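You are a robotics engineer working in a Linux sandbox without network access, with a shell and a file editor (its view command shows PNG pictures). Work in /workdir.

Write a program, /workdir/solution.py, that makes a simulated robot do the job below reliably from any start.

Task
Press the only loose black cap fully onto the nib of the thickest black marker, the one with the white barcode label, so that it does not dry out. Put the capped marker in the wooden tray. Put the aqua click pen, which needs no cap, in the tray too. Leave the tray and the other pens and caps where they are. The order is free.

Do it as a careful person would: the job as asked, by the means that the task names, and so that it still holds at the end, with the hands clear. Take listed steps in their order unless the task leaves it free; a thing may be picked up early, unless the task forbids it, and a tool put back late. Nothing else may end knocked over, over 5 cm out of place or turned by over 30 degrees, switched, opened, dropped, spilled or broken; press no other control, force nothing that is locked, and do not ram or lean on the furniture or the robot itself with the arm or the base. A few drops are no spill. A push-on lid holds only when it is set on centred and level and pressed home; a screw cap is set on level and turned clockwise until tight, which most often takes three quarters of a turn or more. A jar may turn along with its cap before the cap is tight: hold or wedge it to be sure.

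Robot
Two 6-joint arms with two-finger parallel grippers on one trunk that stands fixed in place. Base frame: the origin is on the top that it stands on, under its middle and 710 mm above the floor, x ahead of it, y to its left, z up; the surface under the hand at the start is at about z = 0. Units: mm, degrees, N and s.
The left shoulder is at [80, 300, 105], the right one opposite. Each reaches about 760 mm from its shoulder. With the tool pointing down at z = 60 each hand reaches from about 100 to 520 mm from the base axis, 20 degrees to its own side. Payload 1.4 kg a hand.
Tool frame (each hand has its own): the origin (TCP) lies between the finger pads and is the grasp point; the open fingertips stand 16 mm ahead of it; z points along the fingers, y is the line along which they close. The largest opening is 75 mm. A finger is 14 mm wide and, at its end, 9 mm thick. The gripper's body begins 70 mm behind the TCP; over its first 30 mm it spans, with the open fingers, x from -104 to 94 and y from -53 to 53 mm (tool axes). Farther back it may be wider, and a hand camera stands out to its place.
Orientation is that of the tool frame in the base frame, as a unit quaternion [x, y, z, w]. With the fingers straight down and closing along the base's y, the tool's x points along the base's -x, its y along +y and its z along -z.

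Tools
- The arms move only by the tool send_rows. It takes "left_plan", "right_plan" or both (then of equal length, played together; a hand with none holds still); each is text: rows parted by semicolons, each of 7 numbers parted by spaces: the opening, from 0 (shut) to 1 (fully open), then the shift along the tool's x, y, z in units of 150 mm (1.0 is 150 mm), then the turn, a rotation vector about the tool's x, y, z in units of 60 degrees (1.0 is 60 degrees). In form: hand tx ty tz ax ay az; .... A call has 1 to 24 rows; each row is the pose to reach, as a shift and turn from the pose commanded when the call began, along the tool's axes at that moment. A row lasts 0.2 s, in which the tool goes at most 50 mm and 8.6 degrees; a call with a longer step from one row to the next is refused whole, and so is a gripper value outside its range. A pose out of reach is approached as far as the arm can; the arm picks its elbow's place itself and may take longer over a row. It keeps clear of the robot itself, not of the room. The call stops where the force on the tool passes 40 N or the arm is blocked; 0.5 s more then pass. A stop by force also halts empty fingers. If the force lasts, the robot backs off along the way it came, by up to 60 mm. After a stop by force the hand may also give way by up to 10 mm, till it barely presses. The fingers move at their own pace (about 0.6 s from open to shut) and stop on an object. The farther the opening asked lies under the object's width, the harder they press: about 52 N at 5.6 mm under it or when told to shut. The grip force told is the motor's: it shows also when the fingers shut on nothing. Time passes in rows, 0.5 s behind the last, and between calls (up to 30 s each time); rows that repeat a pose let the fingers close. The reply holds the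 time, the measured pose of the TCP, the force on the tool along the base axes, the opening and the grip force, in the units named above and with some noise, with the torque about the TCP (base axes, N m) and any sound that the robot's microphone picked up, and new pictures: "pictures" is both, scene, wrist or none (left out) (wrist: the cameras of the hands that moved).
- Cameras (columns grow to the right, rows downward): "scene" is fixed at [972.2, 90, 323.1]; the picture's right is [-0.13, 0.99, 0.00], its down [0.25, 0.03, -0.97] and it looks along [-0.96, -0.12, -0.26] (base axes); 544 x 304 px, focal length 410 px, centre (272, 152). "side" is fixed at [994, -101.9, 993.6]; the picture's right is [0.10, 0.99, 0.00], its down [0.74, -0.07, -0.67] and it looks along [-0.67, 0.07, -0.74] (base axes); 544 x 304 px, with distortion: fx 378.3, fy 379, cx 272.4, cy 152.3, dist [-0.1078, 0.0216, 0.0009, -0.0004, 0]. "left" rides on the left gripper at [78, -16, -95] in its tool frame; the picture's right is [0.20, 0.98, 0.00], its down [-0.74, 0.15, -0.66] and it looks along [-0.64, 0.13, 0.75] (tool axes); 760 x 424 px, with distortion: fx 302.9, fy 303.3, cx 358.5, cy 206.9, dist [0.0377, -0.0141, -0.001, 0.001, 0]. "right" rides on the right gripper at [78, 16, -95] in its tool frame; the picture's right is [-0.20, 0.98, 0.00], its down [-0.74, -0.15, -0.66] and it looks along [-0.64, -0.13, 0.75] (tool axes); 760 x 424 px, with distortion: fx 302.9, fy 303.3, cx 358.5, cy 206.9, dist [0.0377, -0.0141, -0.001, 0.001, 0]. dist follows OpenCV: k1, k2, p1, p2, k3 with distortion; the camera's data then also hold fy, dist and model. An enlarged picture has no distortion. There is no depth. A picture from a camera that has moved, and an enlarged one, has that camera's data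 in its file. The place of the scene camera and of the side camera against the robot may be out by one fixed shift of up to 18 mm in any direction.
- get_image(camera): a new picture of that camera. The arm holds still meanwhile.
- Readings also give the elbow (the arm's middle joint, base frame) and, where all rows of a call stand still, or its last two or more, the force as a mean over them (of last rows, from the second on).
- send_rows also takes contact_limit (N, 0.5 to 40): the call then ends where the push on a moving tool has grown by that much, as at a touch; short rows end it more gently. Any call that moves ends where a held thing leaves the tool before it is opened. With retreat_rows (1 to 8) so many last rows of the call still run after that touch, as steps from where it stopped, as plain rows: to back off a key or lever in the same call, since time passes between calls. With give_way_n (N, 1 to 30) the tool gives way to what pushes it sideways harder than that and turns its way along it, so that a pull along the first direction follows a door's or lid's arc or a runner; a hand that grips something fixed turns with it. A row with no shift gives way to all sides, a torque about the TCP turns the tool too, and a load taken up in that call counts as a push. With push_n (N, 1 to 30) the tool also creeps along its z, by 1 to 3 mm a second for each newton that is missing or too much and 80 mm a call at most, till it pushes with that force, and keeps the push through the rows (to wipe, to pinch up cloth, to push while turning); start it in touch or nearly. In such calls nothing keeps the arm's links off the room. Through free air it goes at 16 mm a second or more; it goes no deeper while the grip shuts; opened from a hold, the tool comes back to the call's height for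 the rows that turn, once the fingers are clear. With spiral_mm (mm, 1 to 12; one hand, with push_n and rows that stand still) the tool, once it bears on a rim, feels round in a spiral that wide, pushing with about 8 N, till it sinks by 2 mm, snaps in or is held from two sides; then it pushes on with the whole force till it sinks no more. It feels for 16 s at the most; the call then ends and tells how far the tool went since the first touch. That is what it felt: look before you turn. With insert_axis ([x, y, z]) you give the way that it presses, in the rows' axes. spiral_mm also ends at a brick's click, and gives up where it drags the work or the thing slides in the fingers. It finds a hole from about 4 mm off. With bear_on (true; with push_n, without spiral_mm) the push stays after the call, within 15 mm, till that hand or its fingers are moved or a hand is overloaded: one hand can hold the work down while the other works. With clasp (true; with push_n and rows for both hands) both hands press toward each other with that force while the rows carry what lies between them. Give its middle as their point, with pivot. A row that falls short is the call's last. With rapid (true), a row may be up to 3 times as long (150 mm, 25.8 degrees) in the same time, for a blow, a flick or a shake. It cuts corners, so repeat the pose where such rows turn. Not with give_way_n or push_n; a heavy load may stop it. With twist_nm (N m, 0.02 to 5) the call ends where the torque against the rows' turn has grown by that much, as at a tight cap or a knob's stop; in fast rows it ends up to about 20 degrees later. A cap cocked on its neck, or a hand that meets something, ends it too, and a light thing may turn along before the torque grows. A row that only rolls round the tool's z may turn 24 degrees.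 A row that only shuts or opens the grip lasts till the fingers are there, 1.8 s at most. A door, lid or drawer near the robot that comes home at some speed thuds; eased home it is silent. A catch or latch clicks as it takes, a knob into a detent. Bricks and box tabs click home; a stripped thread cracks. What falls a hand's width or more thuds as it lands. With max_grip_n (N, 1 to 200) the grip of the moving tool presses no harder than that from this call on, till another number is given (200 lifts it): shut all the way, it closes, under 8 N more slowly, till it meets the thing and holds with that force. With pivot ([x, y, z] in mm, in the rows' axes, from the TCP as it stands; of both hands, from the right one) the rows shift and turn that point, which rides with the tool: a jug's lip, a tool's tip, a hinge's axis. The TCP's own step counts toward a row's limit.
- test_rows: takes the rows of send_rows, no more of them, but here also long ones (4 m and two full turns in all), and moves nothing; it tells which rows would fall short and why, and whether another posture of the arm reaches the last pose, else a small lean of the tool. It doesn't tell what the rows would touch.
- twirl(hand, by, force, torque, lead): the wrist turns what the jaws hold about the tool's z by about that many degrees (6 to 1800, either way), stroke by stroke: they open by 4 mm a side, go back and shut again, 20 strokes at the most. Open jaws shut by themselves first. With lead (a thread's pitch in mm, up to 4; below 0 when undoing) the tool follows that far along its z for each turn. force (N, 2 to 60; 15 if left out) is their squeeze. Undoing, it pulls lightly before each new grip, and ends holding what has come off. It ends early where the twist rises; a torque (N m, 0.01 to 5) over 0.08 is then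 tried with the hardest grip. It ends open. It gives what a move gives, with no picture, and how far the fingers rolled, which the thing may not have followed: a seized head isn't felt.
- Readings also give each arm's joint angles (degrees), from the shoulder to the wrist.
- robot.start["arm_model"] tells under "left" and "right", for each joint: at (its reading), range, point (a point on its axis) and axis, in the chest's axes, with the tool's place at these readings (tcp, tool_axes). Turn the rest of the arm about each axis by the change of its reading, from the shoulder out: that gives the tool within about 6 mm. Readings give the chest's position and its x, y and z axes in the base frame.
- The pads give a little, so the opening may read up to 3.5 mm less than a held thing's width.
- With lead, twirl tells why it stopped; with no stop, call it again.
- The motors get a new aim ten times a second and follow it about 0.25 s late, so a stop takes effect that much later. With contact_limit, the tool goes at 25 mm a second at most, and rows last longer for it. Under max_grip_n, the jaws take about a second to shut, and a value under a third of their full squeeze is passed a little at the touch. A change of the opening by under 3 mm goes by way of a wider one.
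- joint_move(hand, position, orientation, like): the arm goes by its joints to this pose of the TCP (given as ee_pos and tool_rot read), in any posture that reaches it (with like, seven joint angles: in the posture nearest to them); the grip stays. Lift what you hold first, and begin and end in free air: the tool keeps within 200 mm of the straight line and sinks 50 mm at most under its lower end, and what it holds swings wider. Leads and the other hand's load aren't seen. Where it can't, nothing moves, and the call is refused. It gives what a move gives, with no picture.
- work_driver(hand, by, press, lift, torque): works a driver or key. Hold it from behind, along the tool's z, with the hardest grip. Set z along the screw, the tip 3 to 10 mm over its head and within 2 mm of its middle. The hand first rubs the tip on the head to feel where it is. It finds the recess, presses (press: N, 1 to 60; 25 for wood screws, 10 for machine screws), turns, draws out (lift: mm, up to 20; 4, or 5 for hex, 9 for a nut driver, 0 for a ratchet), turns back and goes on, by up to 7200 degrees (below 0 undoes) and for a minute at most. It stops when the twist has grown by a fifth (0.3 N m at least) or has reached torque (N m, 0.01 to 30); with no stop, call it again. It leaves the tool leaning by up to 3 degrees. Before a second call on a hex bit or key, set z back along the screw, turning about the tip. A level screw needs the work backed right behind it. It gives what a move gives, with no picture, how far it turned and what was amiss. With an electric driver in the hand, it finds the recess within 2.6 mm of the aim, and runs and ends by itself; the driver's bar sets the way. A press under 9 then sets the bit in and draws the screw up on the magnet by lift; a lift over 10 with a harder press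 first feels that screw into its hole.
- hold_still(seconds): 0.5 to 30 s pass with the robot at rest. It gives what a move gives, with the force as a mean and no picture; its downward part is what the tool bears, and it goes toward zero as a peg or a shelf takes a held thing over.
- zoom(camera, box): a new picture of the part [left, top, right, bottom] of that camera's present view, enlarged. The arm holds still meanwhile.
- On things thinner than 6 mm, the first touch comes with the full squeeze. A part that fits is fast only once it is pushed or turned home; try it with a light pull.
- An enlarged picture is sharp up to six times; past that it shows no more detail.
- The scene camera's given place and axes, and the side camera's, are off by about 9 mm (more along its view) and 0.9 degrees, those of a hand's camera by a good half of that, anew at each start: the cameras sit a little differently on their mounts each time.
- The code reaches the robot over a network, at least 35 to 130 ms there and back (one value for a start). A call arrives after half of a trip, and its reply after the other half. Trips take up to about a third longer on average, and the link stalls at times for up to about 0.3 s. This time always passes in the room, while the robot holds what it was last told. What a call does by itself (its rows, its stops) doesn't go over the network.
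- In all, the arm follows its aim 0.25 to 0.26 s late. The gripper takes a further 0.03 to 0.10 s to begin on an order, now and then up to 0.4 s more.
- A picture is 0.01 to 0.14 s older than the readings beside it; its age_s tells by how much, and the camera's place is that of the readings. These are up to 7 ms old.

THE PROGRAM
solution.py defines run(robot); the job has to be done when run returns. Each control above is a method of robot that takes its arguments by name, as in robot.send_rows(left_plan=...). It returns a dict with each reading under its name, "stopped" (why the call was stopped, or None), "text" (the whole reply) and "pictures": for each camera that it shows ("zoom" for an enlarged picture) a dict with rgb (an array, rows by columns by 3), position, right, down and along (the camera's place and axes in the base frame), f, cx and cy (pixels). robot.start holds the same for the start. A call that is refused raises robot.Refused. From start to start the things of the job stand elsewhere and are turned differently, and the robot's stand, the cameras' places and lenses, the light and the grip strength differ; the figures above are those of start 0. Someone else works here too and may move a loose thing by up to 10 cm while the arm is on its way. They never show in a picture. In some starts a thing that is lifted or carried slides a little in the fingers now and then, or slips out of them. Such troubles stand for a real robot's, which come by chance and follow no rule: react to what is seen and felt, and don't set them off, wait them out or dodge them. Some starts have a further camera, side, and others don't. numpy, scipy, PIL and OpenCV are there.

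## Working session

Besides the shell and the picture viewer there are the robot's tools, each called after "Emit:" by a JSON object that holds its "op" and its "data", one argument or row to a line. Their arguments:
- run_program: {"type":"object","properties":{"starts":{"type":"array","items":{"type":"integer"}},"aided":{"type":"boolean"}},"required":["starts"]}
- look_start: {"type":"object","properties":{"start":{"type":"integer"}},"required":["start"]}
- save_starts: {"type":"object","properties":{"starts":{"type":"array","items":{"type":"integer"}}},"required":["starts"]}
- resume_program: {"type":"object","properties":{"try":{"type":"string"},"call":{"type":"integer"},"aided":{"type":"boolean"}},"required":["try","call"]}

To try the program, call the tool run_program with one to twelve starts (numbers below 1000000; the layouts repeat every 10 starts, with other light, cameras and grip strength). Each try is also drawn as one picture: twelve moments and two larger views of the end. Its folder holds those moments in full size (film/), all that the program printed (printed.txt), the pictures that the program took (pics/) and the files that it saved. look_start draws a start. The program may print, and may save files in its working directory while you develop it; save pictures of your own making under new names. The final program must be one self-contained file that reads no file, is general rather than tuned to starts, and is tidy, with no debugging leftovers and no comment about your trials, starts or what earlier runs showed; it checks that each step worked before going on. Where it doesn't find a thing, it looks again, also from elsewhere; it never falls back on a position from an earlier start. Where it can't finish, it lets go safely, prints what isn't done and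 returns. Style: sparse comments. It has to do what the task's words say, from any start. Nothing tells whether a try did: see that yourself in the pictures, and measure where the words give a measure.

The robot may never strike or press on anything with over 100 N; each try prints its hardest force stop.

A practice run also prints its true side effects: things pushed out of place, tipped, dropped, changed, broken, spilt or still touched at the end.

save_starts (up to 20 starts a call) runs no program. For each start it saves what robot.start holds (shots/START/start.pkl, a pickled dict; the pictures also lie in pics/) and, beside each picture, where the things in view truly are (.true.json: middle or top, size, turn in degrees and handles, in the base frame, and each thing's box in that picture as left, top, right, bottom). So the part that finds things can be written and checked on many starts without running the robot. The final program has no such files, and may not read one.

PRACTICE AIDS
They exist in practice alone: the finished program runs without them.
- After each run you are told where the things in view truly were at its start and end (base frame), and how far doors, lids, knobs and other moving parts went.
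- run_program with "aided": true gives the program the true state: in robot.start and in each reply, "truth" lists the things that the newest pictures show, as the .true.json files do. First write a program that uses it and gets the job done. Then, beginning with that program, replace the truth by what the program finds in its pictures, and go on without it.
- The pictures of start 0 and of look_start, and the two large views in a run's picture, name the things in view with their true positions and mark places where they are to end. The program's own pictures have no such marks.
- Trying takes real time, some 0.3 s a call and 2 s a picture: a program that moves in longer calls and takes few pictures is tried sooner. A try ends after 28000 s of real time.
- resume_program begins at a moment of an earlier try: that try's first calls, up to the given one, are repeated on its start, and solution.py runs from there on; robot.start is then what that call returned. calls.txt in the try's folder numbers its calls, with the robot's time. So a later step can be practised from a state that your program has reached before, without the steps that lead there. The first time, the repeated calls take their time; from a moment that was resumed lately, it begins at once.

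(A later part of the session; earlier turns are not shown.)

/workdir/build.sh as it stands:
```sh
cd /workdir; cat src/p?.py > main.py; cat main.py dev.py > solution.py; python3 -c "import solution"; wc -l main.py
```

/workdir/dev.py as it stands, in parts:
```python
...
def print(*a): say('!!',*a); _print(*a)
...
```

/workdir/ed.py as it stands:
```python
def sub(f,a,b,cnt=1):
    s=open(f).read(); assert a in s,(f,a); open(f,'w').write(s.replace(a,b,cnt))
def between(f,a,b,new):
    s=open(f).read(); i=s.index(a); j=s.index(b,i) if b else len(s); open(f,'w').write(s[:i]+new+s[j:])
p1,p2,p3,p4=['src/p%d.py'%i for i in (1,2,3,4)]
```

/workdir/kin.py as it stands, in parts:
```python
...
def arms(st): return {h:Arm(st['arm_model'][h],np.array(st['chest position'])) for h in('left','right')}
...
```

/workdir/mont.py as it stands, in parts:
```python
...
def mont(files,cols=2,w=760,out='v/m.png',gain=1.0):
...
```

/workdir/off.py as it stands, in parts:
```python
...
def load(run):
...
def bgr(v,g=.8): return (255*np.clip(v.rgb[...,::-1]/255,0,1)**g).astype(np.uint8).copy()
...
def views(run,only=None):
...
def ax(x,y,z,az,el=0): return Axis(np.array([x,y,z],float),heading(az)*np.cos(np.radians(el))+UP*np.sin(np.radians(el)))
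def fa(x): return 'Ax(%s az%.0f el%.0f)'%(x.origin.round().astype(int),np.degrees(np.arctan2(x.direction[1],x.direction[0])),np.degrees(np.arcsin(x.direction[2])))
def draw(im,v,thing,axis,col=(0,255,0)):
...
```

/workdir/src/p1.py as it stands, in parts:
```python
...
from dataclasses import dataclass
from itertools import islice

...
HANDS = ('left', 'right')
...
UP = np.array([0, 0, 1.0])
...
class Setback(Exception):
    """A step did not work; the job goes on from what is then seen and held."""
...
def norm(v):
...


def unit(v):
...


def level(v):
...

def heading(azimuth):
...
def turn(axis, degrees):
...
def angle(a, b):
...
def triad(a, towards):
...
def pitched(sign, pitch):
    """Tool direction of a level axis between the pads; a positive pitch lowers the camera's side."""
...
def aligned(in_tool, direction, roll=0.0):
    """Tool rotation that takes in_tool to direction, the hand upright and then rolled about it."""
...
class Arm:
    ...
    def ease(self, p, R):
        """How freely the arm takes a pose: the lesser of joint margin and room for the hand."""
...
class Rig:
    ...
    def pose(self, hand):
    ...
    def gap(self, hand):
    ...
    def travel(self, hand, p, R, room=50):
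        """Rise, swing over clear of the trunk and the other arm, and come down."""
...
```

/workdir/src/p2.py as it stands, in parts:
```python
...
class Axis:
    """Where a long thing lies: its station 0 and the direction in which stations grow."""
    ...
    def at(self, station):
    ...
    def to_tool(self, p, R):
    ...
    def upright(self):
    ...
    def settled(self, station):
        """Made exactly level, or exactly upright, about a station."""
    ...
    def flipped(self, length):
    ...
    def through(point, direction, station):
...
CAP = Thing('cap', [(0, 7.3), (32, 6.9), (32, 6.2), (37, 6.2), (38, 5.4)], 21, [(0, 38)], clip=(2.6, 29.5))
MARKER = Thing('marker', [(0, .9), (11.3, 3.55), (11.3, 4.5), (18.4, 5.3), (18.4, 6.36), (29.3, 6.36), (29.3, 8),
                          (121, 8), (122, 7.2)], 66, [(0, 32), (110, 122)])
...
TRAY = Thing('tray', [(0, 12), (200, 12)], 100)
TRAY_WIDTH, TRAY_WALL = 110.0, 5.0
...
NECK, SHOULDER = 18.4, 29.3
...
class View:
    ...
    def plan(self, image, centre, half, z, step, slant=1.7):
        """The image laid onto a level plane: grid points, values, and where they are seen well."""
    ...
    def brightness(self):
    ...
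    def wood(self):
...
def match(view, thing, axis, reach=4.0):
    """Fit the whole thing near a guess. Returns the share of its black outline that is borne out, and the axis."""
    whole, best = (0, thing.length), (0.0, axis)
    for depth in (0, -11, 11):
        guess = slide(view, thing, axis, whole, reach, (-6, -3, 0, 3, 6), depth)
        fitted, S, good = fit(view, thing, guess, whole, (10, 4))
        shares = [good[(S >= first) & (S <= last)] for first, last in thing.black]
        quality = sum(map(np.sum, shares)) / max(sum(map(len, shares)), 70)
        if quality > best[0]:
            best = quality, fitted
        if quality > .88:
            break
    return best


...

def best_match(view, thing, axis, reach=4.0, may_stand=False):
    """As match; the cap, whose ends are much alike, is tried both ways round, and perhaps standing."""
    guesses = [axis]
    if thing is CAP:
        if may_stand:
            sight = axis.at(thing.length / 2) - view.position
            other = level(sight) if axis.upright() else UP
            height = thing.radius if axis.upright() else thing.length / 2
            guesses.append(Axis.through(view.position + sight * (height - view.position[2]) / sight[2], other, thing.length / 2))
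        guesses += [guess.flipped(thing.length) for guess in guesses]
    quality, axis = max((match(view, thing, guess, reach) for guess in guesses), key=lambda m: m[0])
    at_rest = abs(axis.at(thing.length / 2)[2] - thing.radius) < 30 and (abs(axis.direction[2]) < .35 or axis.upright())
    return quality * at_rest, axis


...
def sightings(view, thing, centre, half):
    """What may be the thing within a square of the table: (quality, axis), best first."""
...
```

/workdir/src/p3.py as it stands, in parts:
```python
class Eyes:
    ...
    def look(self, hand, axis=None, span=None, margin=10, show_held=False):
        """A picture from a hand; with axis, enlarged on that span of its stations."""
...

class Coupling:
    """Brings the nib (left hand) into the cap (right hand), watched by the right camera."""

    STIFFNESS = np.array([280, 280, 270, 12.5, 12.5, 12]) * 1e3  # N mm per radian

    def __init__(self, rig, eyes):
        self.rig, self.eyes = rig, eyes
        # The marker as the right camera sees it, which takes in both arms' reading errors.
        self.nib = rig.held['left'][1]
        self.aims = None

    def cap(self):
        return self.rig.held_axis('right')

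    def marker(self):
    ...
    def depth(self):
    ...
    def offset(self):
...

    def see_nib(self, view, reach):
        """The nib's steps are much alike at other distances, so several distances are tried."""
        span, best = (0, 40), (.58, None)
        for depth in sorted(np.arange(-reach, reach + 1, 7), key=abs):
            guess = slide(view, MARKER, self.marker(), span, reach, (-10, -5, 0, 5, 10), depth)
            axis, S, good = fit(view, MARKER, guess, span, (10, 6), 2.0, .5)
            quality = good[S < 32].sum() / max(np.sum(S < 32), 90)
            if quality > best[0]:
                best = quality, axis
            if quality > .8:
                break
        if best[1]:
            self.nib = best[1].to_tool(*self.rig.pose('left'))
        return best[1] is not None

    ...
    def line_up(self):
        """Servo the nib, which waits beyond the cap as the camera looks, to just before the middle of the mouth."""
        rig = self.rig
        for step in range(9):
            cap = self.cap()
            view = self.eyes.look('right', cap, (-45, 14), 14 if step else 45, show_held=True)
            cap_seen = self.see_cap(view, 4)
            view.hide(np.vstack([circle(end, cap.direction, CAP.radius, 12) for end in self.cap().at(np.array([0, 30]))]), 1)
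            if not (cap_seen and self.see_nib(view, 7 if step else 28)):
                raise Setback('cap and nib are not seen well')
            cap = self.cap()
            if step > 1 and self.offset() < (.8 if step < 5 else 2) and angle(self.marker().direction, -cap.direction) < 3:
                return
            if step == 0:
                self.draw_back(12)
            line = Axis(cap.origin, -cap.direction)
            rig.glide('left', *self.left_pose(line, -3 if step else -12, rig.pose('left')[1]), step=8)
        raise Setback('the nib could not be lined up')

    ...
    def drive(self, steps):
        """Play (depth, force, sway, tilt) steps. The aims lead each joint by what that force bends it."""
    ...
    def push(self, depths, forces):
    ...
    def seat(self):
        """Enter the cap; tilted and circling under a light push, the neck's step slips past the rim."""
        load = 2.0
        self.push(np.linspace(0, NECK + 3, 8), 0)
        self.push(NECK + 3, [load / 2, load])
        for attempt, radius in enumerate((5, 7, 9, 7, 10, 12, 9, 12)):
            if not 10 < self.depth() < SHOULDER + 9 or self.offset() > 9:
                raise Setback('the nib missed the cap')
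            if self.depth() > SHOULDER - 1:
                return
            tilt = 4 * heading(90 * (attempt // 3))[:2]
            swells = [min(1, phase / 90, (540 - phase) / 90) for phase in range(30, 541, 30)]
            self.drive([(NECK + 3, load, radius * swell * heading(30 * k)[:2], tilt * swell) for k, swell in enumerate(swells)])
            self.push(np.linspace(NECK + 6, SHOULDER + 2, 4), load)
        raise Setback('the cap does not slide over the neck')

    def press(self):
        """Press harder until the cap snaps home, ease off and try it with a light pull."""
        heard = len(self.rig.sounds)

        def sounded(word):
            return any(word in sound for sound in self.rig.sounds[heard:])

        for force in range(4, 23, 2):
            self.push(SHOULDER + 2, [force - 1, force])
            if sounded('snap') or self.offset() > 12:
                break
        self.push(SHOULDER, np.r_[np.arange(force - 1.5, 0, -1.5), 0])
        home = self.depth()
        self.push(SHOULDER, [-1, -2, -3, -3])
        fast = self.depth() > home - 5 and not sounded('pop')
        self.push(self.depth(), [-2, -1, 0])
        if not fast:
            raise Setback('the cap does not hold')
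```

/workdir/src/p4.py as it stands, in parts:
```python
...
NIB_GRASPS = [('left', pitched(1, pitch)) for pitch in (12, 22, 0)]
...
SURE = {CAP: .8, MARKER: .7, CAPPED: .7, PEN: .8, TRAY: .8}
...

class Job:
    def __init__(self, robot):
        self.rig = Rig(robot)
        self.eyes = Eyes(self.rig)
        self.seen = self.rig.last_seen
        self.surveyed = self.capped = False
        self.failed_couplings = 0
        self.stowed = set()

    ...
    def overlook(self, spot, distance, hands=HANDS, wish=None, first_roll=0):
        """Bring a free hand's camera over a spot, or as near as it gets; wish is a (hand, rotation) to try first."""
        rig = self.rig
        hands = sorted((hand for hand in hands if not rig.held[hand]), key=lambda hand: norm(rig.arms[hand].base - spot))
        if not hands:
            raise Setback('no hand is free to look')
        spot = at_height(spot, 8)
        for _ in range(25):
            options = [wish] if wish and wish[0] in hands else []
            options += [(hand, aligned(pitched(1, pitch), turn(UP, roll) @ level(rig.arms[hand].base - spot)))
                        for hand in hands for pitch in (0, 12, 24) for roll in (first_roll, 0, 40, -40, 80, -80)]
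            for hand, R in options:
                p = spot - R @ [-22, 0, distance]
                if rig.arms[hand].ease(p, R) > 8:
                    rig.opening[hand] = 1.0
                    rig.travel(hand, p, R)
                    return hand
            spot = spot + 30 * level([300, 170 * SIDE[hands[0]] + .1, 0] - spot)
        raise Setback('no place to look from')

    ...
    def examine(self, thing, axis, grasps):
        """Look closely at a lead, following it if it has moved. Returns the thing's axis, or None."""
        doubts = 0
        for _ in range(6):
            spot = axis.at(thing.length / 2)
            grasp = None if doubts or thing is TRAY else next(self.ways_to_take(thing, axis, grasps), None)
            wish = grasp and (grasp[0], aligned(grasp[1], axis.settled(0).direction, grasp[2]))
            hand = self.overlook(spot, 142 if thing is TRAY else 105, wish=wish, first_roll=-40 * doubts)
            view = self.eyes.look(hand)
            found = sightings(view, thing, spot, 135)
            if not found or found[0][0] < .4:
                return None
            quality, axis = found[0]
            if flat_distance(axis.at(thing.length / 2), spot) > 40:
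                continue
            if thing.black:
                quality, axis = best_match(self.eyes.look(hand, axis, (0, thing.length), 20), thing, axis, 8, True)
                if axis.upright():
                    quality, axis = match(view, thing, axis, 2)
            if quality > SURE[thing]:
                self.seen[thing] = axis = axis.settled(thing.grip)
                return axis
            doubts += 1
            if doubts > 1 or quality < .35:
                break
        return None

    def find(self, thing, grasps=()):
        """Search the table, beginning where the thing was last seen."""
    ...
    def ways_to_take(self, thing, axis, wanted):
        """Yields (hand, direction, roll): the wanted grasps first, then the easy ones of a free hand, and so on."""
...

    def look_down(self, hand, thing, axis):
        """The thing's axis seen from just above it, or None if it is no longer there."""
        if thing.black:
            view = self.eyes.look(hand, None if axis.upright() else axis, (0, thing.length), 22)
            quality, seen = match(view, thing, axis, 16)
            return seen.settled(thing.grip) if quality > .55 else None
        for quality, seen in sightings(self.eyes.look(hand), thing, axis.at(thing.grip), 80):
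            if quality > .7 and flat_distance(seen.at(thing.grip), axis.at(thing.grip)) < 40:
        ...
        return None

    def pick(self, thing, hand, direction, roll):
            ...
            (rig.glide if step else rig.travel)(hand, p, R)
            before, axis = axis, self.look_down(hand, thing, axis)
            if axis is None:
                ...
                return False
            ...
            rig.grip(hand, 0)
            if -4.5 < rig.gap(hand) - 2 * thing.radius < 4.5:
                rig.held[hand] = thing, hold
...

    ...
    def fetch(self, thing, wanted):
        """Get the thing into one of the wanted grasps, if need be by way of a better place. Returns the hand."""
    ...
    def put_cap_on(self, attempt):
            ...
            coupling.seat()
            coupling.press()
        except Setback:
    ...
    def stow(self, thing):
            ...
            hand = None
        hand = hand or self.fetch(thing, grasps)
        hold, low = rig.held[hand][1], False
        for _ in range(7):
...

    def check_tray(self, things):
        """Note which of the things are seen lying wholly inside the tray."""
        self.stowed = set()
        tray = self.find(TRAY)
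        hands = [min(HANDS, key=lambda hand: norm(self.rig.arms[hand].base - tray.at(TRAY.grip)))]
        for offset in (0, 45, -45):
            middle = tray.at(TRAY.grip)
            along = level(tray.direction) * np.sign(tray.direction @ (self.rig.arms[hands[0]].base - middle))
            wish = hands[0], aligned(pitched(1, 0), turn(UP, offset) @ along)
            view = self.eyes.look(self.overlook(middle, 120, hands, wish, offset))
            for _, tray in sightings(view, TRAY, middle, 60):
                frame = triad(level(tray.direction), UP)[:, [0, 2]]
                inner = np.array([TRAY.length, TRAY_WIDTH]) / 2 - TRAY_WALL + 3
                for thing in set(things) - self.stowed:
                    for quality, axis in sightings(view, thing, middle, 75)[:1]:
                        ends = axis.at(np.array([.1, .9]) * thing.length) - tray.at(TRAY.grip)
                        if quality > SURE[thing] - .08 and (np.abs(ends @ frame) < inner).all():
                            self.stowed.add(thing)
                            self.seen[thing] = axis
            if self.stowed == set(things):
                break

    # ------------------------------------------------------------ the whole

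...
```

```bash
cd /workdir && cat > e3.py <<'EOF'
from ed import *
between(p4,"            for hand, R in options:\n                p = spot - R @ [-22, 0, distance]","            spot = spot + 30 *",'''            for aside, (hand, R) in product((0, 60, -60, 120, -120), options):
                p = spot - R @ [-22, aside, distance]
                if rig.arms[hand].ease(p, R) > 10:
                    rig.opening[hand] = 1.0
                    rig.travel(hand, p, R)
                    return hand
''')
sub(p1,"from itertools import islice","from itertools import islice, product")
between(p2,"def best_match(","    quality, axis = max(",'''def best_match(view, thing, axis, reach=4.0, may_stand=False):
    """As match, with the thing tried both ways round, and the cap perhaps standing."""
    guesses = [axis]
    if thing is CAP and may_stand:
        sight = axis.at(thing.length / 2) - view.position
        other = level(sight) if axis.upright() else UP
        height = thing.radius if axis.upright() else thing.length / 2
        guesses.append(Axis.through(view.position + sight * (height - view.position[2]) / sight[2], other, thing.length / 2))
    guesses += [guess.flipped(thing.length) for guess in guesses]
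''')
EOF
python e3.py; cat > t15.py <<'EOF'
from off import *
L,model=load('015_start23')
class R: start={**L[0]['state'],'arm_model':model}
job=Job(R)
job.rig.travel=lambda hand,p,R,**k: print('   look',hand,p.round(),R[:,0].round(2))
for x,y,az in [(130,169,90),(126,225,90),(100,200,90),(150,260,90),(170,250,90),(60,169,90),(130,240,30),(130,240,150),(100,-200,90),(100,0,0),(100,0,90),(80,100,90),(130,-61,0),(540,60,110),(540,0,0),(560,100,90)]:
    a=Axis.through(np.array([x,y,8.]),heading(az),61)
    t=time.time(); w=list(islice(job.ways_to_take(MARKER,a,NIB_GRASPS),3))
    print((x,y,az),[(h,d.round(1).tolist(),r) for h,d,r in w],'%.1fs'%(time.time()-t)); job.overlook(a.at(61),105)
EOF
python t15.py
```

```text
(130, 169, 90) [('right', [-1.0, -0.0, 0.2], 0), ('right', [-0.9, -0.0, 0.4], 0), ('right', [-0.8, -0.0, 0.6], 0)] 0.2s
   look left [110. 177. 113.] [-0.9  0.4  0. ]
(126, 225, 90) [('right', [-0.9, -0.0, 0.4], 0), ('right', [-0.8, -0.0, 0.6], 0), ('right', [-0.9, -0.0, 0.4], 0)] 0.5s
   look right [118. 163.  95.] [-0.1 -0.9 -0.4]
(100, 200, 90) [('right', [-0.9, -0.0, 0.4], 0), ('right', [-0.8, -0.0, 0.6], 0), ('right', [-0.9, -0.0, 0.4], 0)] 0.5s
   look right [ 97. 157. 106.] [-0.1 -1.  -0.2]
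(150, 260, 90) [('right', [-0.8, -0.0, 0.6], 0), ('right', [-0.8, -0.0, 0.6], 0), ('right', [-0.8, -0.0, 0.6], 10)] 0.9s
   look right [140. 198.  95.] [-0.1 -0.9 -0.4]
(170, 250, 90) [('left', [1.0, 0.0, 0.3], 0), ('right', [-0.8, -0.0, 0.6], 0), ('left', [1.0, 0.0, 0.3], 0)] 0.4s
   look right [158. 188.  95.] [-0.2 -0.9 -0.4]
(60, 169, 90) [('right', [-1.0, -0.0, 0.2], 0), ('right', [-0.9, -0.0, 0.4], 0), ('right', [-1.0, -0.0, 0.2], 0)] 0.4s
   look right [ 60. 126. 106.] [ 0.  -1.  -0.2]
(130, 240, 30) [('right', [-0.8, -0.0, 0.6], 0), ('right', [-0.8, -0.0, 0.6], 0), ('right', [-0.9, -0.0, 0.4], 10)] 0.8s
   look right [122. 178.  95.] [-0.1 -0.9 -0.4]
(130, 240, 150) [('right', [1.0, 0.0, -0.0], -10), ('right', [1.0, 0.0, 0.3], -10), ('right', [-0.9, -0.0, 0.4], -10)] 1.2s
   look right [122. 178.  95.] [-0.1 -0.9 -0.4]
(100, -200, 90) [('left', [1.0, 0.0, -0.2], 0), ('left', [0.9, 0.0, -0.4], 0), ('left', [1.0, 0.0, -0.2], 0)] 0.0s
   look left [  97. -157.  106.] [-0.1  1.  -0.2]
(100, 0, 0) [('left', [1.0, 0.0, -0.2], 0), ('left', [0.9, 0.0, -0.4], 0), ('left', [1.0, 0.0, -0.2], 0)] 0.0s
   look left [ 97.  22. 113.] [-0.1  1.   0. ]
(100, 0, 90) [('right', [-1.0, -0.0, -0.3], 0), ('left', [1.0, 0.0, -0.0], 10), ('right', [-1.0, -0.0, 0.0], 10)] 0.4s
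   look left [ 97.  22. 113.] [-0.1  1.   0. ]
(80, 100, 90) [('right', [-1.0, -0.0, 0.0], 0), ('right', [-1.0, -0.0, 0.2], 0), ('right', [-0.9, -0.0, 0.4], 0)] 0.2s
   look left [ 78. 122. 113.] [-0.1  1.   0. ]
(130, -61, 0) [('left', [1.0, 0.0, -0.2], 0), ('left', [0.9, 0.0, -0.4], 0), ('left', [1.0, 0.0, -0.2], 0)] 0.0s
   look right [124. -82. 113.] [-0.3 -1.   0. ]
(540, 60, 110) [('left', [0.9, 0.0, -0.4], 0), ('left', [0.8, 0.0, -0.6], 0), ('left', [0.9, 0.0, -0.4], 0)] 0.7s
   look left [484.  88.  95.] [-0.8  0.4 -0.4]
(540, 0, 0) [('left', [-0.8, -0.0, 0.6], 0), ('right', [-0.8, -0.0, 0.6], 0), ('left', [-0.8, -0.0, 0.6], 0)] 0.8s
   look left [487.  33.  95.] [-0.8  0.5 -0.4]
(560, 100, 90) [('left', [-1.0, -0.0, 0.0], -10), ('left', [1.0, 0.0, -0.2], -10), ('left', [-1.0, -0.0, -0.3], -10)] 1.6s
   look left [502. 123.  95.] [-0.8  0.3 -0.4]
```

```bash
cd /workdir && cat > t14.py <<'EOF'
from off import *
V=views('015_start23',only=[17,18,19])
ims=[]
for k,c in ((17,(130,169)),(18,(126,225)),(19,(126,225))):
    v=V[k-1]; c=np.array([*c,8.])
    for d in ((0,0),(-8,0),(-8,20),(-8,35)):
        q,a=match(v,MARKER,ax(c[0]+d[0],c[1]-61+d[1],8,90),16); print(k,d,'%.2f'%q,fa(a))
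    im=bgr(v); draw(im,v,MARKER,a); ims.append(im)
v=V[17]
light=np.maximum(v.rgb.max(2)/v.brightness(),.7*v.wood()).astype(np.float32)
g,val,seen=v.plan(light,np.array([126,225.]),135,8,1.0,slant=3)
ims.append(cv2.resize(np.dstack([np.clip(val*200,0,255).astype(np.uint8)]*3),(424,424))); ims[-1]=np.pad(ims[-1],((0,0),(0,336),(0,0)))
mont(ims,2,760)
EOF
python t14.py
```

```text
17 (0, 0) 0.31 Ax([120 121  20] az88 el1)
17 (-8, 0) 0.25 Ax([122 124  10] az89 el4)
17 (-8, 20) 0.87 Ax([117 126  25] az86 el3)
17 (-8, 35) 0.58 Ax([119 153  -2] az87 el4)
18 (0, 0) 0.43 Ax([116 173  23] az87 el2)
18 (-8, 0) 0.24 Ax([123 140   0] az90 el-1)
18 (-8, 20) 0.90 Ax([113 173  27] az86 el3)
18 (-8, 35) 0.80 Ax([114 177  25] az86 el1)
19 (0, 0) 0.42 Ax([114 163  34] az89 el-3)
19 (-8, 0) 0.19 Ax([118 173  21] az91 el-1)
19 (-8, 20) 0.81 Ax([113 177  27] az86 el5)
19 (-8, 35) 0.83 Ax([113 178  26] az86 el5)
```

View /workdir/v/m.png

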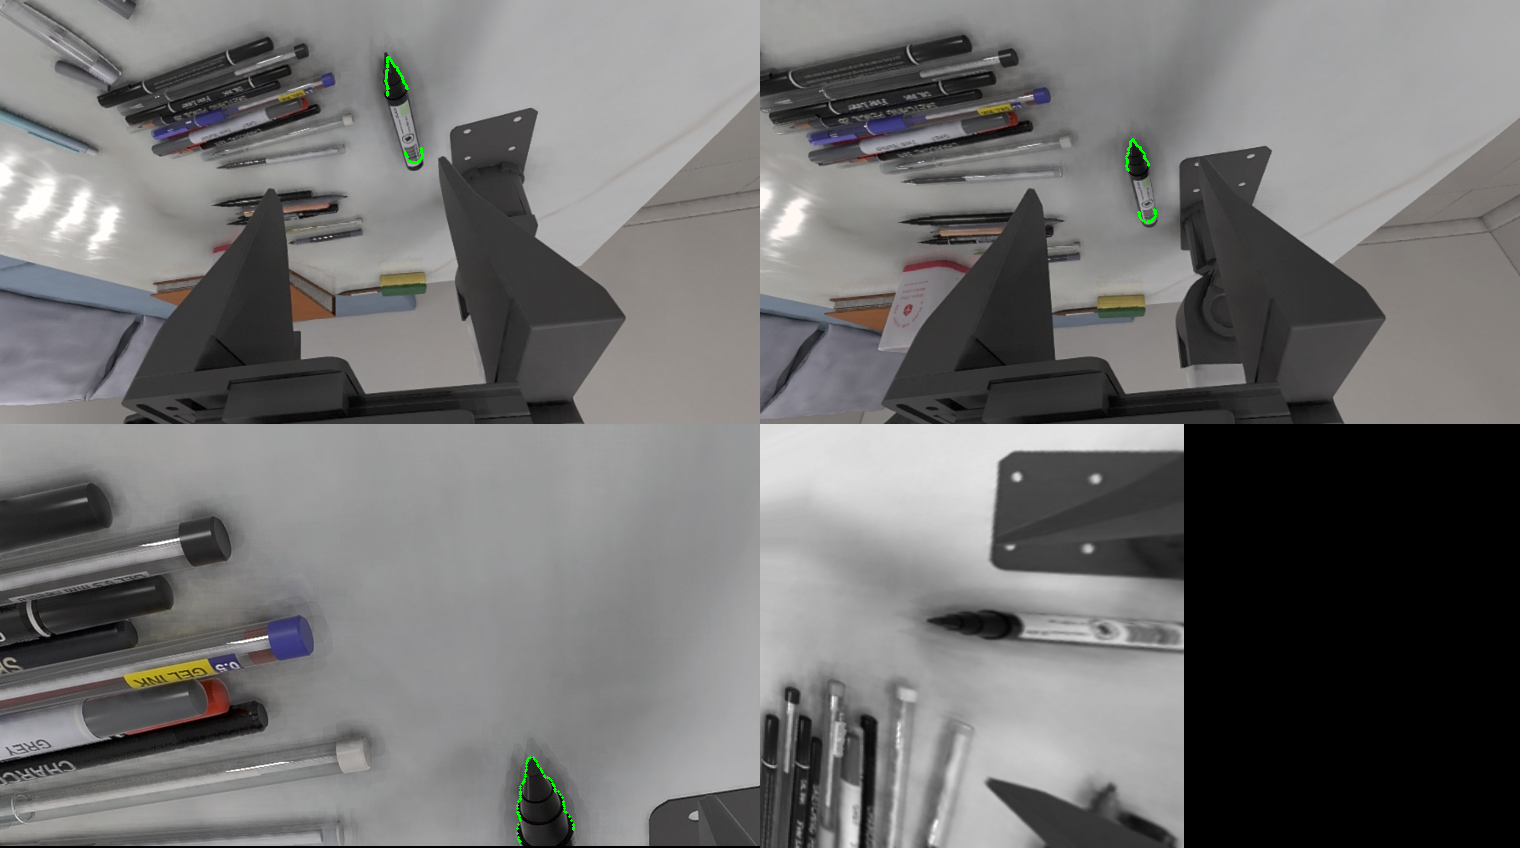

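```bash
cd /workdir && cat > e4.py <<'EOF'
from ed import *
between(p4,"        for _ in range(25):\n            options","            spot = spot + 30 *",'''        for _ in range(25):
            options = [(*wish, 0)] if wish and wish[0] in hands else []
            options += [(hand, aligned(pitched(1, pitch), turn(UP, roll) @ level(rig.arms[hand].base - spot)), aside)
                        for pitch, aside, hand, roll in product((0, 14), (0, 60, -60, 120, -120), hands, (first_roll, 0, 40, -40, 80, -80))]
            for hand, R, aside in options:
                p = spot - R @ [-22, aside, distance]
                if rig.arms[hand].ease(p, R) > 10:
                    rig.opening[hand] = 1.0
                    rig.travel(hand, p, R)
                    return hand
''')
sub(p4,'''            wish = grasp and (grasp[0], aligned(grasp[1], axis.settled(0).direction, grasp[2]))
''','''            wish = grasp and (grasp[0], aligned(grasp[1], axis.settled(0).direction, grasp[2]))
            if wish and angle(wish[1][:, 2], -UP) > 18:
                wish = None
''')
sub(p2,"    for depth in (0, -11, 11):\n","    for depth in (0, -11, 11, -22, 22)[:5 if reach > 20 else 3]:\n")
sub(p4,"def look_down(self, hand, thing, axis):","def look_down(self, hand, thing, axis, reach):")
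sub(p4,'''(0, thing.length), 22)
            quality, seen = match(view, thing, axis, 16)''','''(0, thing.length), reach + 8)
            quality, seen = match(view, thing, axis, reach)''')
sub(p4,"self.look_down(hand, thing, axis)","self.look_down(hand, thing, axis, 12 if step else 24)")
sub(p4,"if -4.5 < rig.gap(hand) - 2 * thing.radius < 4.5:","if -4.5 < rig.gap(hand) - 2 * thing.radius < (3.5 if thing is CAP else 1.2):")
# tray
sub(p4,'''class Job:''','''def lies_in(tray, thing, axis):
    ends = axis.at(np.array([.1, .9]) * thing.length) - tray.at(TRAY.grip)
    inner = np.array([TRAY.length, TRAY_WIDTH]) / 2 - TRAY_WALL + 3
    return (np.abs(ends @ triad(level(tray.direction), UP)[:, [0, 2]]) < inner).all()


class Job:''')
sub(p4,'''        hand = hand or self.fetch(thing, grasps)
''','''        if not hand and lies_in(tray, thing, self.find(thing, grasps)):
            return
        hand = hand or self.fetch(thing, grasps)
''')
between(p4,"    def check_tray(","    # ------------------------------------------------------------ the whole",'''    def check_tray(self, things):
        """Note which of the things are seen lying wholly inside the tray."""
        self.stowed = set()
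        tray = self.find(TRAY)
        middle, across = tray.at(TRAY.grip), np.cross(UP, level(tray.direction))
        hand = min(HANDS, key=lambda hand: norm(self.rig.arms[hand].base - middle))
        across *= np.copysign(1, across @ (self.rig.arms[hand].base - middle))
        for roll in (0, 60, -60):
            wish = hand, aligned(pitched(1, 0), turn(UP, roll) @ across)
            view = self.eyes.look(self.overlook(middle, 125, [hand], wish, roll))
            for (_, tray), thing in product(sightings(view, TRAY, middle, 60), things - self.stowed):
                for quality, axis in sightings(view, thing, middle, 75)[:1]:
                    if thing.black and quality < SURE[thing]:
                        quality, axis = best_match(self.eyes.look(hand, axis, (0, thing.length), 20), thing, axis, 8)
                    if quality > SURE[thing] - .08 and lies_in(tray, thing, axis):
                        self.stowed.add(thing)
                        self.seen[thing] = axis.settled(thing.grip)
            if self.stowed == things:
                break

''')
# coupling
sub(p3,"def see_nib(self, view, reach):","def see_nib(self, view, reach, trust):")
sub(p3,'''            self.nib = best[1].to_tool(*self.rig.pose('left'))
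''','''            seen = best[1].to_tool(*self.rig.pose('left'))
            self.nib = Axis(trust * seen.origin + (1 - trust) * self.nib.origin,
                            unit(trust * seen.direction + (1 - trust) * self.nib.direction))
''')
sub(p3,"self.see_nib(view, 7 if step else 28)","self.see_nib(view, 7 if step else 28, 1 if step < 3 else .5)")
sub(p3,"self.offset() < (.8 if step < 5 else 2) and angle(self.marker().direction, -cap.direction) < 3:","self.offset() < max(.8, .3 * step) and angle(self.marker().direction, -cap.direction) < 3:")
between(p3,"    def press(self):",None,'''    def heard(self, word):
        return any(word in sound for sound in self.rig.sounds[self.sounds_before:])

    def press(self, must_snap):
        """Press harder until the cap snaps home, rocking it if it is slow to; ease off and try it with a light pull."""
        for force in range(4, 21, 2):
            self.push(SHOULDER + 2, [force - 1, force])
            if force in (12, 16) and not self.heard('snap'):
                self.drive([(SHOULDER + 2, force, 4 * sway, 2 * sway * np.sign(14 - force)) for sway in swirl()])
            if self.heard('snap') or self.offset() > 12:
                break
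        self.push(SHOULDER, np.r_[np.arange(force - 1.5, 0, -1.5), 0])
        home = self.depth()
        self.push(SHOULDER, [-1, -2, -3, -3])
        fast = self.depth() > home - 5 and not self.heard('pop') and (self.heard('snap') or not must_snap)
        self.push(self.depth(), [-2, -1, 0])
        if not fast:
            raise Setback('the cap does not hold')
''')
sub(p3,'''            swells = [min(1, phase / 90, (540 - phase) / 90) for phase in range(30, 541, 30)]
            self.drive([(NECK + 3, load, radius * swell * heading(30 * k)[:2], tilt * swell) for k, swell in enumerate(swells)])
''','''            self.drive([(NECK + 3, load, radius * sway, tilt * norm(sway)) for sway in swirl()])
''')
sub(p3,'''class Coupling:''','''def swirl():
    """A turn and a half round the unit circle, out from its middle and back."""
    return [min(1, phase / 90, (540 - phase) / 90) * heading(phase - 30)[:2] for phase in range(30, 541, 30)]


class Coupling:''')
sub(p3,"        self.aims = None\n\n    def cap","        self.aims = None\n        self.sounds_before = len(rig.sounds)\n\n    def cap")
sub(p4,"coupling.press()","coupling.press(must_snap=self.failed_couplings < 3)")
EOF
python e4.py && sh build.sh && python t15.py | grep look
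```

```text
1479 main.py
   look left [110. 177. 113.] [-0.9  0.4  0. ]
   look left [187. 205. 113.] [0.6 0.8 0. ]
   look left [ 52. 157. 113.] [-0.9  0.5  0. ]
   look left [ 81. 159. 113.] [-0.9  0.4  0. ]
   look left [165. 186. 113.] [-1.  -0.3  0. ]
   look left [  0. 191. 113.] [0. 1. 0.]
   look left [ 35. 163. 113.] [-0.8  0.7  0. ]
   look left [ 35. 163. 113.] [-0.8  0.7  0. ]
   look right [ 164. -202.  113.] [ 0.3 -0.9  0. ]
   look left [ 97.  22. 113.] [-0.1  1.   0. ]
   look left [ 97.  22. 113.] [-0.1  1.   0. ]
   look left [ 78. 122. 113.] [-0.1  1.   0. ]
   look right [124. -82. 113.] [-0.3 -1.   0. ]
   look left [466.  79. 105.] [-0.4  0.9 -0.2]
   look left [411.   7. 105.] [-0.3  0.9 -0.2]
   look left [432.  84. 105.] [-0.5  0.8 -0.2]
```

```bash
cd /workdir && python - <<'EOF'
from ed import *
sub(p4,"                if rig.arms[hand].ease(p, R) > 10:\n                    rig.opening[hand] = 1.0","                if p[0] > 80 and rig.arms[hand].ease(p, R) > 10:\n                    rig.opening[hand] = 1.0")
EOF
sh build.sh; rm -f PICS
```

```text
1479 main.py
```

Emit:
{"op": "run_program", "data": {
  "starts": [23,24,27,33]
}}

```text
start 23: the program ran to its end; ended at 486 s after 291 calls; force stops 0; side effects: none; picture: runs/016_start23/film.png
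truly, at the start (base frame, mm): thick black marker middle [130.0, 169.0, 8.0], turned -180.0 degrees; wooden pen tray middle [387.0, -165.0, 12.0], turned -32.0 degrees; aqua click pen middle [410.0, 64.0, 5.0], turned -160.0 degrees; pen holder middle [427.0, 376.0, 51.0], turned -83.0 degrees; black brush pen middle [323.0, 284.0, 5.0], turned -98.0 degrees; black double marker middle [317.0, 272.0, 5.0], turned -99.0 degrees; phone stand middle [402.0, -423.0, 37.0], turned -114.0 degrees; peach gel pen middle [296.0, 265.0, 5.0], turned -99.0 degrees; black sign pen middle [307.0, 239.0, 5.0], turned -99.0 degrees; grey twin-tip pen middle [287.0, 256.0, 4.0], turned -100.0 degrees; olive gel pen middle [283.0, 329.0, 4.0], turned -94.0 degrees; grey rollerball pen middle [284.0, 365.0, 5.0], turned -92.0 degrees; long double marker cap middle [252.0, 283.0, 6.0], turned 81.0 degrees; pen button middle [391.0, 117.0, 4.0], slid to -0.0 (shut 0.0, open 5.0); long grey twin marker cap middle [313.0, 127.0, 12.0], turned -88.0 degrees; frosted gel pen middle [250.0, 181.0, 4.0], turned -97.0 degrees
truly, at the end (base frame, mm): thick black marker middle [405.0, -142.0, 14.0], turned -122.0 degrees; wooden pen tray middle [394.0, -156.0, 12.0], turned -32.0 degrees; aqua click pen middle [393.0, -177.0, 11.0], turned 59.0 degrees; peach gel pen middle [296.0, 265.0, 5.0], turned -99.0 degrees; black double marker middle [317.0, 272.0, 5.0], turned -99.0 degrees; grey twin-tip pen middle [287.0, 256.0, 4.0], turned -100.0 degrees; black brush pen middle [323.0, 284.0, 5.0], turned -98.0 degrees; black sign pen middle [307.0, 239.0, 5.0], turned -99.0 degrees; long double marker cap middle [252.0, 283.0, 6.0], turned 81.0 degrees; olive gel pen middle [283.0,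 329.0, 4.0], turned -94.0 degrees; grey rollerball pen middle [284.0, 365.0, 5.0], turned -92.0 degrees; frosted gel pen middle [250.0, 181.0, 4.0], turned -97.0 degrees; white gel pen cap middle [290.0, 156.0, 4.0], turned -90.0 degrees; charcoal pencil guard middle [319.0, 143.0, 4.0], turned -88.0 degrees; white gel pen middle [236.0, 156.0, 4.0], turned -90.0 degrees; pen holder middle [427.0, 376.0, 51.0], turned -83.0 degrees
truly, parts that move: pen button slides from 0 (shut) to 5 (open) mm: -0 at the start, -0 to -0 on the way, -0 at the end; broad pen nib turns from 0 (shut) to 2 (open) degrees: 0 at the start, 0 to 0 on the way, 0 at the end
Done: the capped marker and the aqua pen lie in the tray.

start 24: the program ran to its end; ended at 303 s after 185 calls; force stops 0; side effects: none; picture: runs/016_start24/film.png
truly, at the start (base frame, mm): thick black marker middle [180.0, 119.0, 8.0], turned -180.0 degrees; wooden pen tray middle [256.0, -290.0, 12.0], turned 112.0 degrees; aqua click pen middle [460.0, 14.0, 5.0], turned -160.0 degrees; pen holder middle [477.0, 326.0, 51.0], turned -83.0 degrees; black brush pen middle [373.0, 234.0, 5.0], turned -98.0 degrees; grey rollerball pen middle [334.0, 315.0, 5.0], turned -92.0 degrees; olive gel pen middle [333.0, 279.0, 4.0], turned -94.0 degrees; black double marker middle [367.0, 222.0, 5.0], turned -99.0 degrees; peach gel pen middle [346.0, 215.0, 5.0], turned -99.0 degrees; grey twin-tip pen middle [337.0, 206.0, 4.0], turned -100.0 degrees; long double marker cap middle [302.0, 233.0, 6.0], turned 81.0 degrees; black sign pen middle [357.0, 189.0, 5.0], turned -99.0 degrees; phone stand middle [452.0, -473.0, 37.0], turned -114.0 degrees; frosted gel pen middle [300.0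, 131.0, 4.0], turned -97.0 degrees; white gel pen cap middle [340.0, 106.0, 4.0], turned -90.0 degrees; long red twin marker cap middle [362.0, 84.0, 5.0], turned -88.0 degrees
truly, at the end (base frame, mm): thick black marker middle [270.0, -279.0, 14.0], turned 23.0 degrees; wooden pen tray middle [256.0, -290.0, 12.0], turned 112.0 degrees; aqua click pen middle [239.0, -304.0, 10.0], turned 23.0 degrees; thick marker cap middle [289.0, -324.0, 13.0], turned -157.0 degrees; long double marker cap middle [302.0, 233.0, 6.0], turned 81.0 degrees; olive gel pen middle [333.0, 279.0, 4.0], turned -94.0 degrees; grey rollerball pen middle [334.0, 315.0, 5.0], turned -92.0 degrees; peach gel pen middle [346.0, 215.0, 5.0], turned -99.0 degrees; grey twin-tip pen middle [337.0, 206.0, 4.0], turned -100.0 degrees; pen button middle [261.0, -355.0, 9.0], slid to -0.0 (shut 0.0, open 5.0); black double marker middle [367.0, 222.0, 5.0], turned -99.0 degrees; black brush pen middle [373.0, 234.0, 5.0], turned -98.0 degrees; black sign pen middle [357.0, 189.0, 5.0], turned -99.0 degrees; frosted gel pen middle [300.0, 131.0, 4.0], turned -97.0 degrees; white gel pen middle [286.0, 106.0, 4.0], turned -90.0 degrees; pen holder middle [477.0, 326.0, 51.0], turned -83.0 degrees
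truly, parts that move: broad pen nib turns from 0 (shut) to 2 (open) degrees: 0 at the start, 0 to 0 on the way, 0 at the end; left table drawer slides from 0 (shut) to 280 (open) mm: 0 at the start, 0 to 0 on the way, 0 at the end; pen button slides from 0 (shut) to 5 (open) mm: -0 at the start, -0 to -0 on the way, -0 at the end
Done: the capped marker and the aqua pen lie in the tray.

start 27: the program ran to its end; ended at 290 s after 183 calls; force stops 0; side effects: none; picture: runs/016_start27/film.png
truly, at the start (base frame, mm): thick black marker middle [180.0, 169.0, 8.0], turned -180.0 degrees; wooden pen tray middle [293.0, -252.0, 12.0], turned -123.0 degrees; aqua click pen middle [460.0, 64.0, 5.0], turned -160.0 degrees; black brush pen middle [373.0, 284.0, 5.0], turned -98.0 degrees; black double marker middle [367.0, 272.0, 5.0], turned -99.0 degrees; peach gel pen middle [346.0, 265.0, 5.0], turned -99.0 degrees; pen holder middle [477.0, 376.0, 51.0], turned -83.0 degrees; black sign pen middle [357.0, 239.0, 5.0], turned -99.0 degrees; grey twin-tip pen middle [337.0, 256.0, 4.0], turned -100.0 degrees; olive gel pen middle [333.0, 329.0, 4.0], turned -94.0 degrees; long double marker cap middle [302.0, 283.0, 6.0], turned 81.0 degrees; grey rollerball pen middle [334.0, 365.0, 5.0], turned -92.0 degrees; phone stand middle [452.0, -423.0, 37.0], turned -114.0 degrees; white gel pen cap middle [340.0, 156.0, 4.0], turned -90.0 degrees; frosted gel pen middle [300.0, 181.0, 4.0], turned -97.0 degrees; charcoal pencil guard middle [369.0, 143.0, 4.0], turned -88.0 degrees
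truly, at the end (base frame, mm): thick black marker middle [283.0, -241.0, 13.0], turned 148.0 degrees; wooden pen tray middle [293.0, -252.0, 12.0], turned -123.0 degrees; aqua click pen middle [311.0, -262.0, 10.0], turned 148.0 degrees; thick marker cap middle [257.0, -282.0, 14.0], turned -32.0 degrees; long double marker cap middle [302.0, 283.0, 6.0], turned 81.0 degrees; grey twin-tip pen middle [337.0, 256.0, 4.0], turned -100.0 degrees; peach gel pen middle [346.0, 265.0, 5.0], turned -99.0 degrees; black sign pen middle [357.0, 239.0, 5.0], turned -99.0 degrees; black double marker middle [367.0, 272.0, 5.0], turned -99.0 degrees; pen button middle [341.0, -215.0, 9.0], slid to -0.0 (shut 0.0, open 5.0); olive gel pen middle [333.0, 329.0, 4.0], turned -94.0 degrees; black brush pen middle [373.0, 284.0, 5.0], turned -98.0 degrees; frosted gel pen middle [300.0, 181.0, 4.0], turned -97.0 degrees; grey rollerball pen middle [334.0, 365.0, 5.0], turned -92.0 degrees; white gel pen middle [286.0, 156.0, 4.0], turned -90.0 degrees; white gel pen cap middle [340.0, 156.0, 4.0], turned -90.0 degrees
truly, parts that move: broad pen nib turns from 0 (shut) to 2 (open) degrees: 0 at the start, 0 to 0 on the way, 0 at the end; pen button slides from 0 (shut) to 5 (open) mm: -0 at the start, -0 to -0 on the way, -0 at the end; pen tip slides from 0 (shut) to 4 (open) mm: 0 at the start, 0 to 0 on the way, 0 at the end
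Done: the capped marker and the aqua pen lie in the tray.

start 33: the program crashed; ended at 1117 s after 561 calls; force stops 0; side effects: none; picture: runs/016_start33/film.png
truly, at the start (base frame, mm): thick black marker middle [130.0, 169.0, 8.0], turned -180.0 degrees; wooden pen tray middle [387.0, -165.0, 12.0], turned -32.0 degrees; aqua click pen middle [410.0, 64.0, 5.0], turned -160.0 degrees; pen holder middle [427.0, 376.0, 51.0], turned -83.0 degrees; black brush pen middle [323.0, 284.0, 5.0], turned -98.0 degrees; black double marker middle [317.0, 272.0, 5.0], turned -99.0 degrees; phone stand middle [402.0, -423.0, 37.0], turned -114.0 degrees; peach gel pen middle [296.0, 265.0, 5.0], turned -99.0 degrees; black sign pen middle [307.0, 239.0, 5.0], turned -99.0 degrees; grey twin-tip pen middle [287.0, 256.0, 4.0], turned -100.0 degrees; olive gel pen middle [283.0, 329.0, 4.0], turned -94.0 degrees; grey rollerball pen middle [284.0, 365.0, 5.0], turned -92.0 degrees; long double marker cap middle [252.0, 283.0, 6.0], turned 81.0 degrees; white gel pen cap middle [290.0, 156.0, 4.0], turned -90.0 degrees; pen button middle [391.0, 117.0, 4.0], slid to -0.0 (shut 0.0, open 5.0); long red twin marker cap middle [312.0, 134.0, 5.0], turned -88.0 degrees
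truly, at the end (base frame, mm): thick black marker middle [92.0, 258.0, 9.0], turned 0.0 degrees; wooden pen tray middle [387.0, -165.0, 12.0], turned -32.0 degrees; aqua click pen middle [410.0, 64.0, 5.0], turned -160.0 degrees; short grey twin marker cap middle [210.0, 124.0, 11.0], turned 92.0 degrees; blue gel pen middle [240.0, 114.0, 9.0], turned -89.0 degrees; short red twin marker cap middle [208.0, 130.0, 4.0], turned 92.0 degrees; white gel pen middle [236.0, 156.0, 4.0], turned -90.0 degrees; red gel pen middle [243.0, 120.0, 4.0], turned -88.0 degrees; short fine liner cap middle [206.0, 101.0, 4.0], turned 90.0 degrees; black charcoal pencil middle [258.0, 141.0, 4.0], turned -88.0 degrees; grey twin marker middle [274.0, 126.0, 11.0], turned -88.0 degrees; short black twin marker cap middle [208.0, 82.0, 4.0], turned 90.0 degrees; black gel pen middle [248.0, 92.0, 4.0], turned -90.0 degrees; red twin marker middle [273.0, 132.0, 5.0], turned -88.0 degrees; dark sketching pencil middle [269.0, 109.0, 4.0], turned -90.0 degrees; frosted gel pen middle [250.0, 181.0, 4.0], turned -97.0 degrees
truly, parts that move: pen button slides from 0 (shut) to 5 (open) mm: -0 at the start, -0 to -0 on the way, -0 at the end; broad pen nib turns from 0 (shut) to 2 (open) degrees: 0 at the start, 0 to 0 on the way, 0 at the end
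Setback: the marker is not found
Setback: the marker is not found
Setback: the marker is not found
Setback: the marker is not found
Setback: the marker is not found
Traceback (most recent call last):
  File "solution.py", line 1550, in run
    try: _run(robot)
         ~~~~^^^^^^^
  File "solution.py", line 1471, in run
    job.work(attempt)
    ~~~~~~~~^^^^^^^^^
  File "solution.py", line 1427, in work
    self.put_cap_on(attempt)
    ~~~~~~~~~~~~~~~^^^^^^^^^
  File "solution.py", line 1503, in g
    try: r=f(*a,**k)
           ~^^^^^^^^
  File "solution.py", line 1296, in put_cap_on
    self.fetch(thing, grasps)
    ~~~~~~~~~~^^^^^^^^^^^^^^^
  File "solution.py", line 1256, in fetch
    axis = self.find(thing, wanted)
  File "solution.py", line 1503, in g
    try: r=f(*a,**k)
           ~^^^^^^^^
  File "solution.py", line 1155, in find
    axis = self.examine(thing, lead, grasps)
  File "solution.py", line 1503, in g
    try: r=f(*a,**k)
           ~^^^^^^^^
  File "solution.py", line 1120, in examine
    hand = self.overlook(spot, 142 if thing is TRAY else 105, wish=wish, first_roll=-40 * doubts)
  File "solution.py", line 1084, in overlook
    rig.travel(hand, p, R)
    ~~~~~~~~~~^^^^^^^^^^^^
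  File "solution.py", line 269, in travel
    self.glide(hand, p, R)
    ~~~~~~~~~~^^^^^^^^^^^^
  File "solution.py", line 1503, in g
    try: r=f(*a,**k)
           ~^^^^^^^^
  File "solution.py", line 236, in glide
    return self.play({hand: path}, **options)
           ~~~~~~~~~^^^^^^^^^^^^^^^^^^^^^^^^^
  File "solution.py", line 223, in play
    self.note(self.robot.send_rows(**plans, **options))
    ~~~~~~~~~^^^^^^^^^^^^^^^^^^^^^^^^^^^^^^^^^^^^^^^^^^
  File "solution.py", line 1523, in note
    if NCALL[0]>560: raise RuntimeError('call budget of the trial')
                     ^^^^^^^^^^^^^^^^^^^^^^^^^^^^^^^^^^^^^^^^^^^^^^
RuntimeError: call budget of the trial
```

```bash
cd /workdir && grep -v -E ' (glide|match) ' runs/016_start33/trace.txt | grep -E 'marker|TEXT|look_down|touch|grip|lay' | cut -c1-150 | sed -n 1,50p; ls runs/016_start33/film
```

```text
    8 c8   p1    sightings marker [[0.3508384 Ax([283 120   8] az65 el0)]]
   16 c10  p2    sightings marker [[0.95 Ax([126  98   9] az90 el-1)]]
   50 c29  p7    > find marker [[left [ 1.   0.  -0.2]] [left [ 0.9  0.  -0.4]] [left [ 1.  0. -0.]]]
   56 c33  p8      sightings marker [[0.67 Ax([114 125  22] az86 el-3)]]
   66 c38  p10     sightings marker [[0.93 Ax([125 101  15] az89 el-4)]]
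   66 c39  p11    examine marker Ax([124 101  12] az89 el0)
   66 c39  p11   > pick marker right [-1.  -0.   0.2] 0
   79 c43  p12    look_down None
   82 c44  p12   > find marker [[left [ 1.   0.  -0.2]] [left [ 0.9  0.  -0.4]] [left [ 1.  0. -0.]]]
   84 c47  p13     sightings marker []
   84 c47  p13    examine marker None
   87 c50  p14    sightings marker [[0.58 Ax([377 254  -3] az164 el2)]]
  100 c55  p15     sightings marker [[0.60 Ax([354 230  15] az165 el-5)]]
  106 c59  p17     sightings marker [[0.64 Ax([364 223   0] az165 el-1)]]
  106 c60  p18    examine marker None
  114 c64  p19    sightings marker [[0.44 Ax([173 129   8] az0 el0)]]
  125 c66  p20    sightings marker [[0.55 Ax([346 262   8] az175 el0)]]
  132 c69  p21     sightings marker [[0.54 Ax([350 217   8] az170 el0)]]
  136 c71  p22     sightings marker [[0.58 Ax([366 223  -2] az163 el-0)]]
  144 c75  p24     sightings marker [[0.57 Ax([363 225   3] az165 el-1)]]
  144 c76  p25    examine marker None
  151 c79  p26    sightings marker [[0.4376475 Ax([347 253   8] az120 el0)]]
  157 c83  p27    sightings marker [[0.42 Ax([319  98   8] az-85 el0)]]
  165 c86  p28    sightings marker [[0.46 Ax([237 287   8] az-10 el0)]]
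  171 c89  p29    sightings marker [[0.45 Ax([208 134   8] az-55 el0)]]
  177 c92  p30     sightings marker [[0.37 Ax([308 136   8] az-175 el0)]]
  177 c92  p30    examine marker None
  184 c96  p31    sightings marker [[0.25555322 Ax([330 247   8] az-90 el0)]]
  188 c98  p32    sightings marker [[0.40 Ax([367 113   8] az175 el0)]]
  192 c101 p33    sightings marker [[0.26 Ax([ 300 -128    8] az70 el0)]]
  196 c103 p34    sightings marker [[0.34638876 Ax([353 258   8] az115 el0)]]
  206 c107 p35    sightings marker []
  215 c111 p36    sightings marker [[0.43 Ax([358 123   8] az-135 el0)]]
  220 c114 p37    sightings marker []
  222 c116 p38    sightings marker []
  229 c119 p39    sightings marker []
  232 c121 p40    sightings marker []
  236 c124 p41    sightings marker []
  236 c124 p41  !! Setback: the marker is not found
  236 c124 p41  > recover the marker is not found
  236 c124 p41   > find marker [[left [ 1.   0.  -0.2]] [left [ 0.9  0.  -0.4]] [left [ 1.  0. -0.]]]
  244 c128 p42     sightings marker []
  244 c128 p42    examine marker None
  248 c131 p43    sightings marker [[0.52 Ax([369 242   8] az165 el0)]]
  256 c135 p44     sightings marker [[0.45834473 Ax([350 258   8] az120 el0)]]
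  262 c137 p45     sightings marker [[0.49 Ax([360 234   8] az170 el0)]]
  268 c139 p46     sightings marker [[0.46631795 Ax([350 258   8] az120 el0)]]
  274 c142 p47     sightings marker [[0.41 Ax([368 278   8] az175 el0)]]
  279 c145 p49     sightings marker [[0.54 Ax([245 248   8] az-10 el0)]]
  286 c149 p50     sightings marker [[0.47 Ax([257 290   8] az-10 el0)]]
00_0s.png
01_43s.png
02_82s.png
03_132s.png
04_191s.png
05_277s.png
06_345s.png
07_488s.png
08_683s.png
09_845s.png
10_987s.png
11_1117s.png
```

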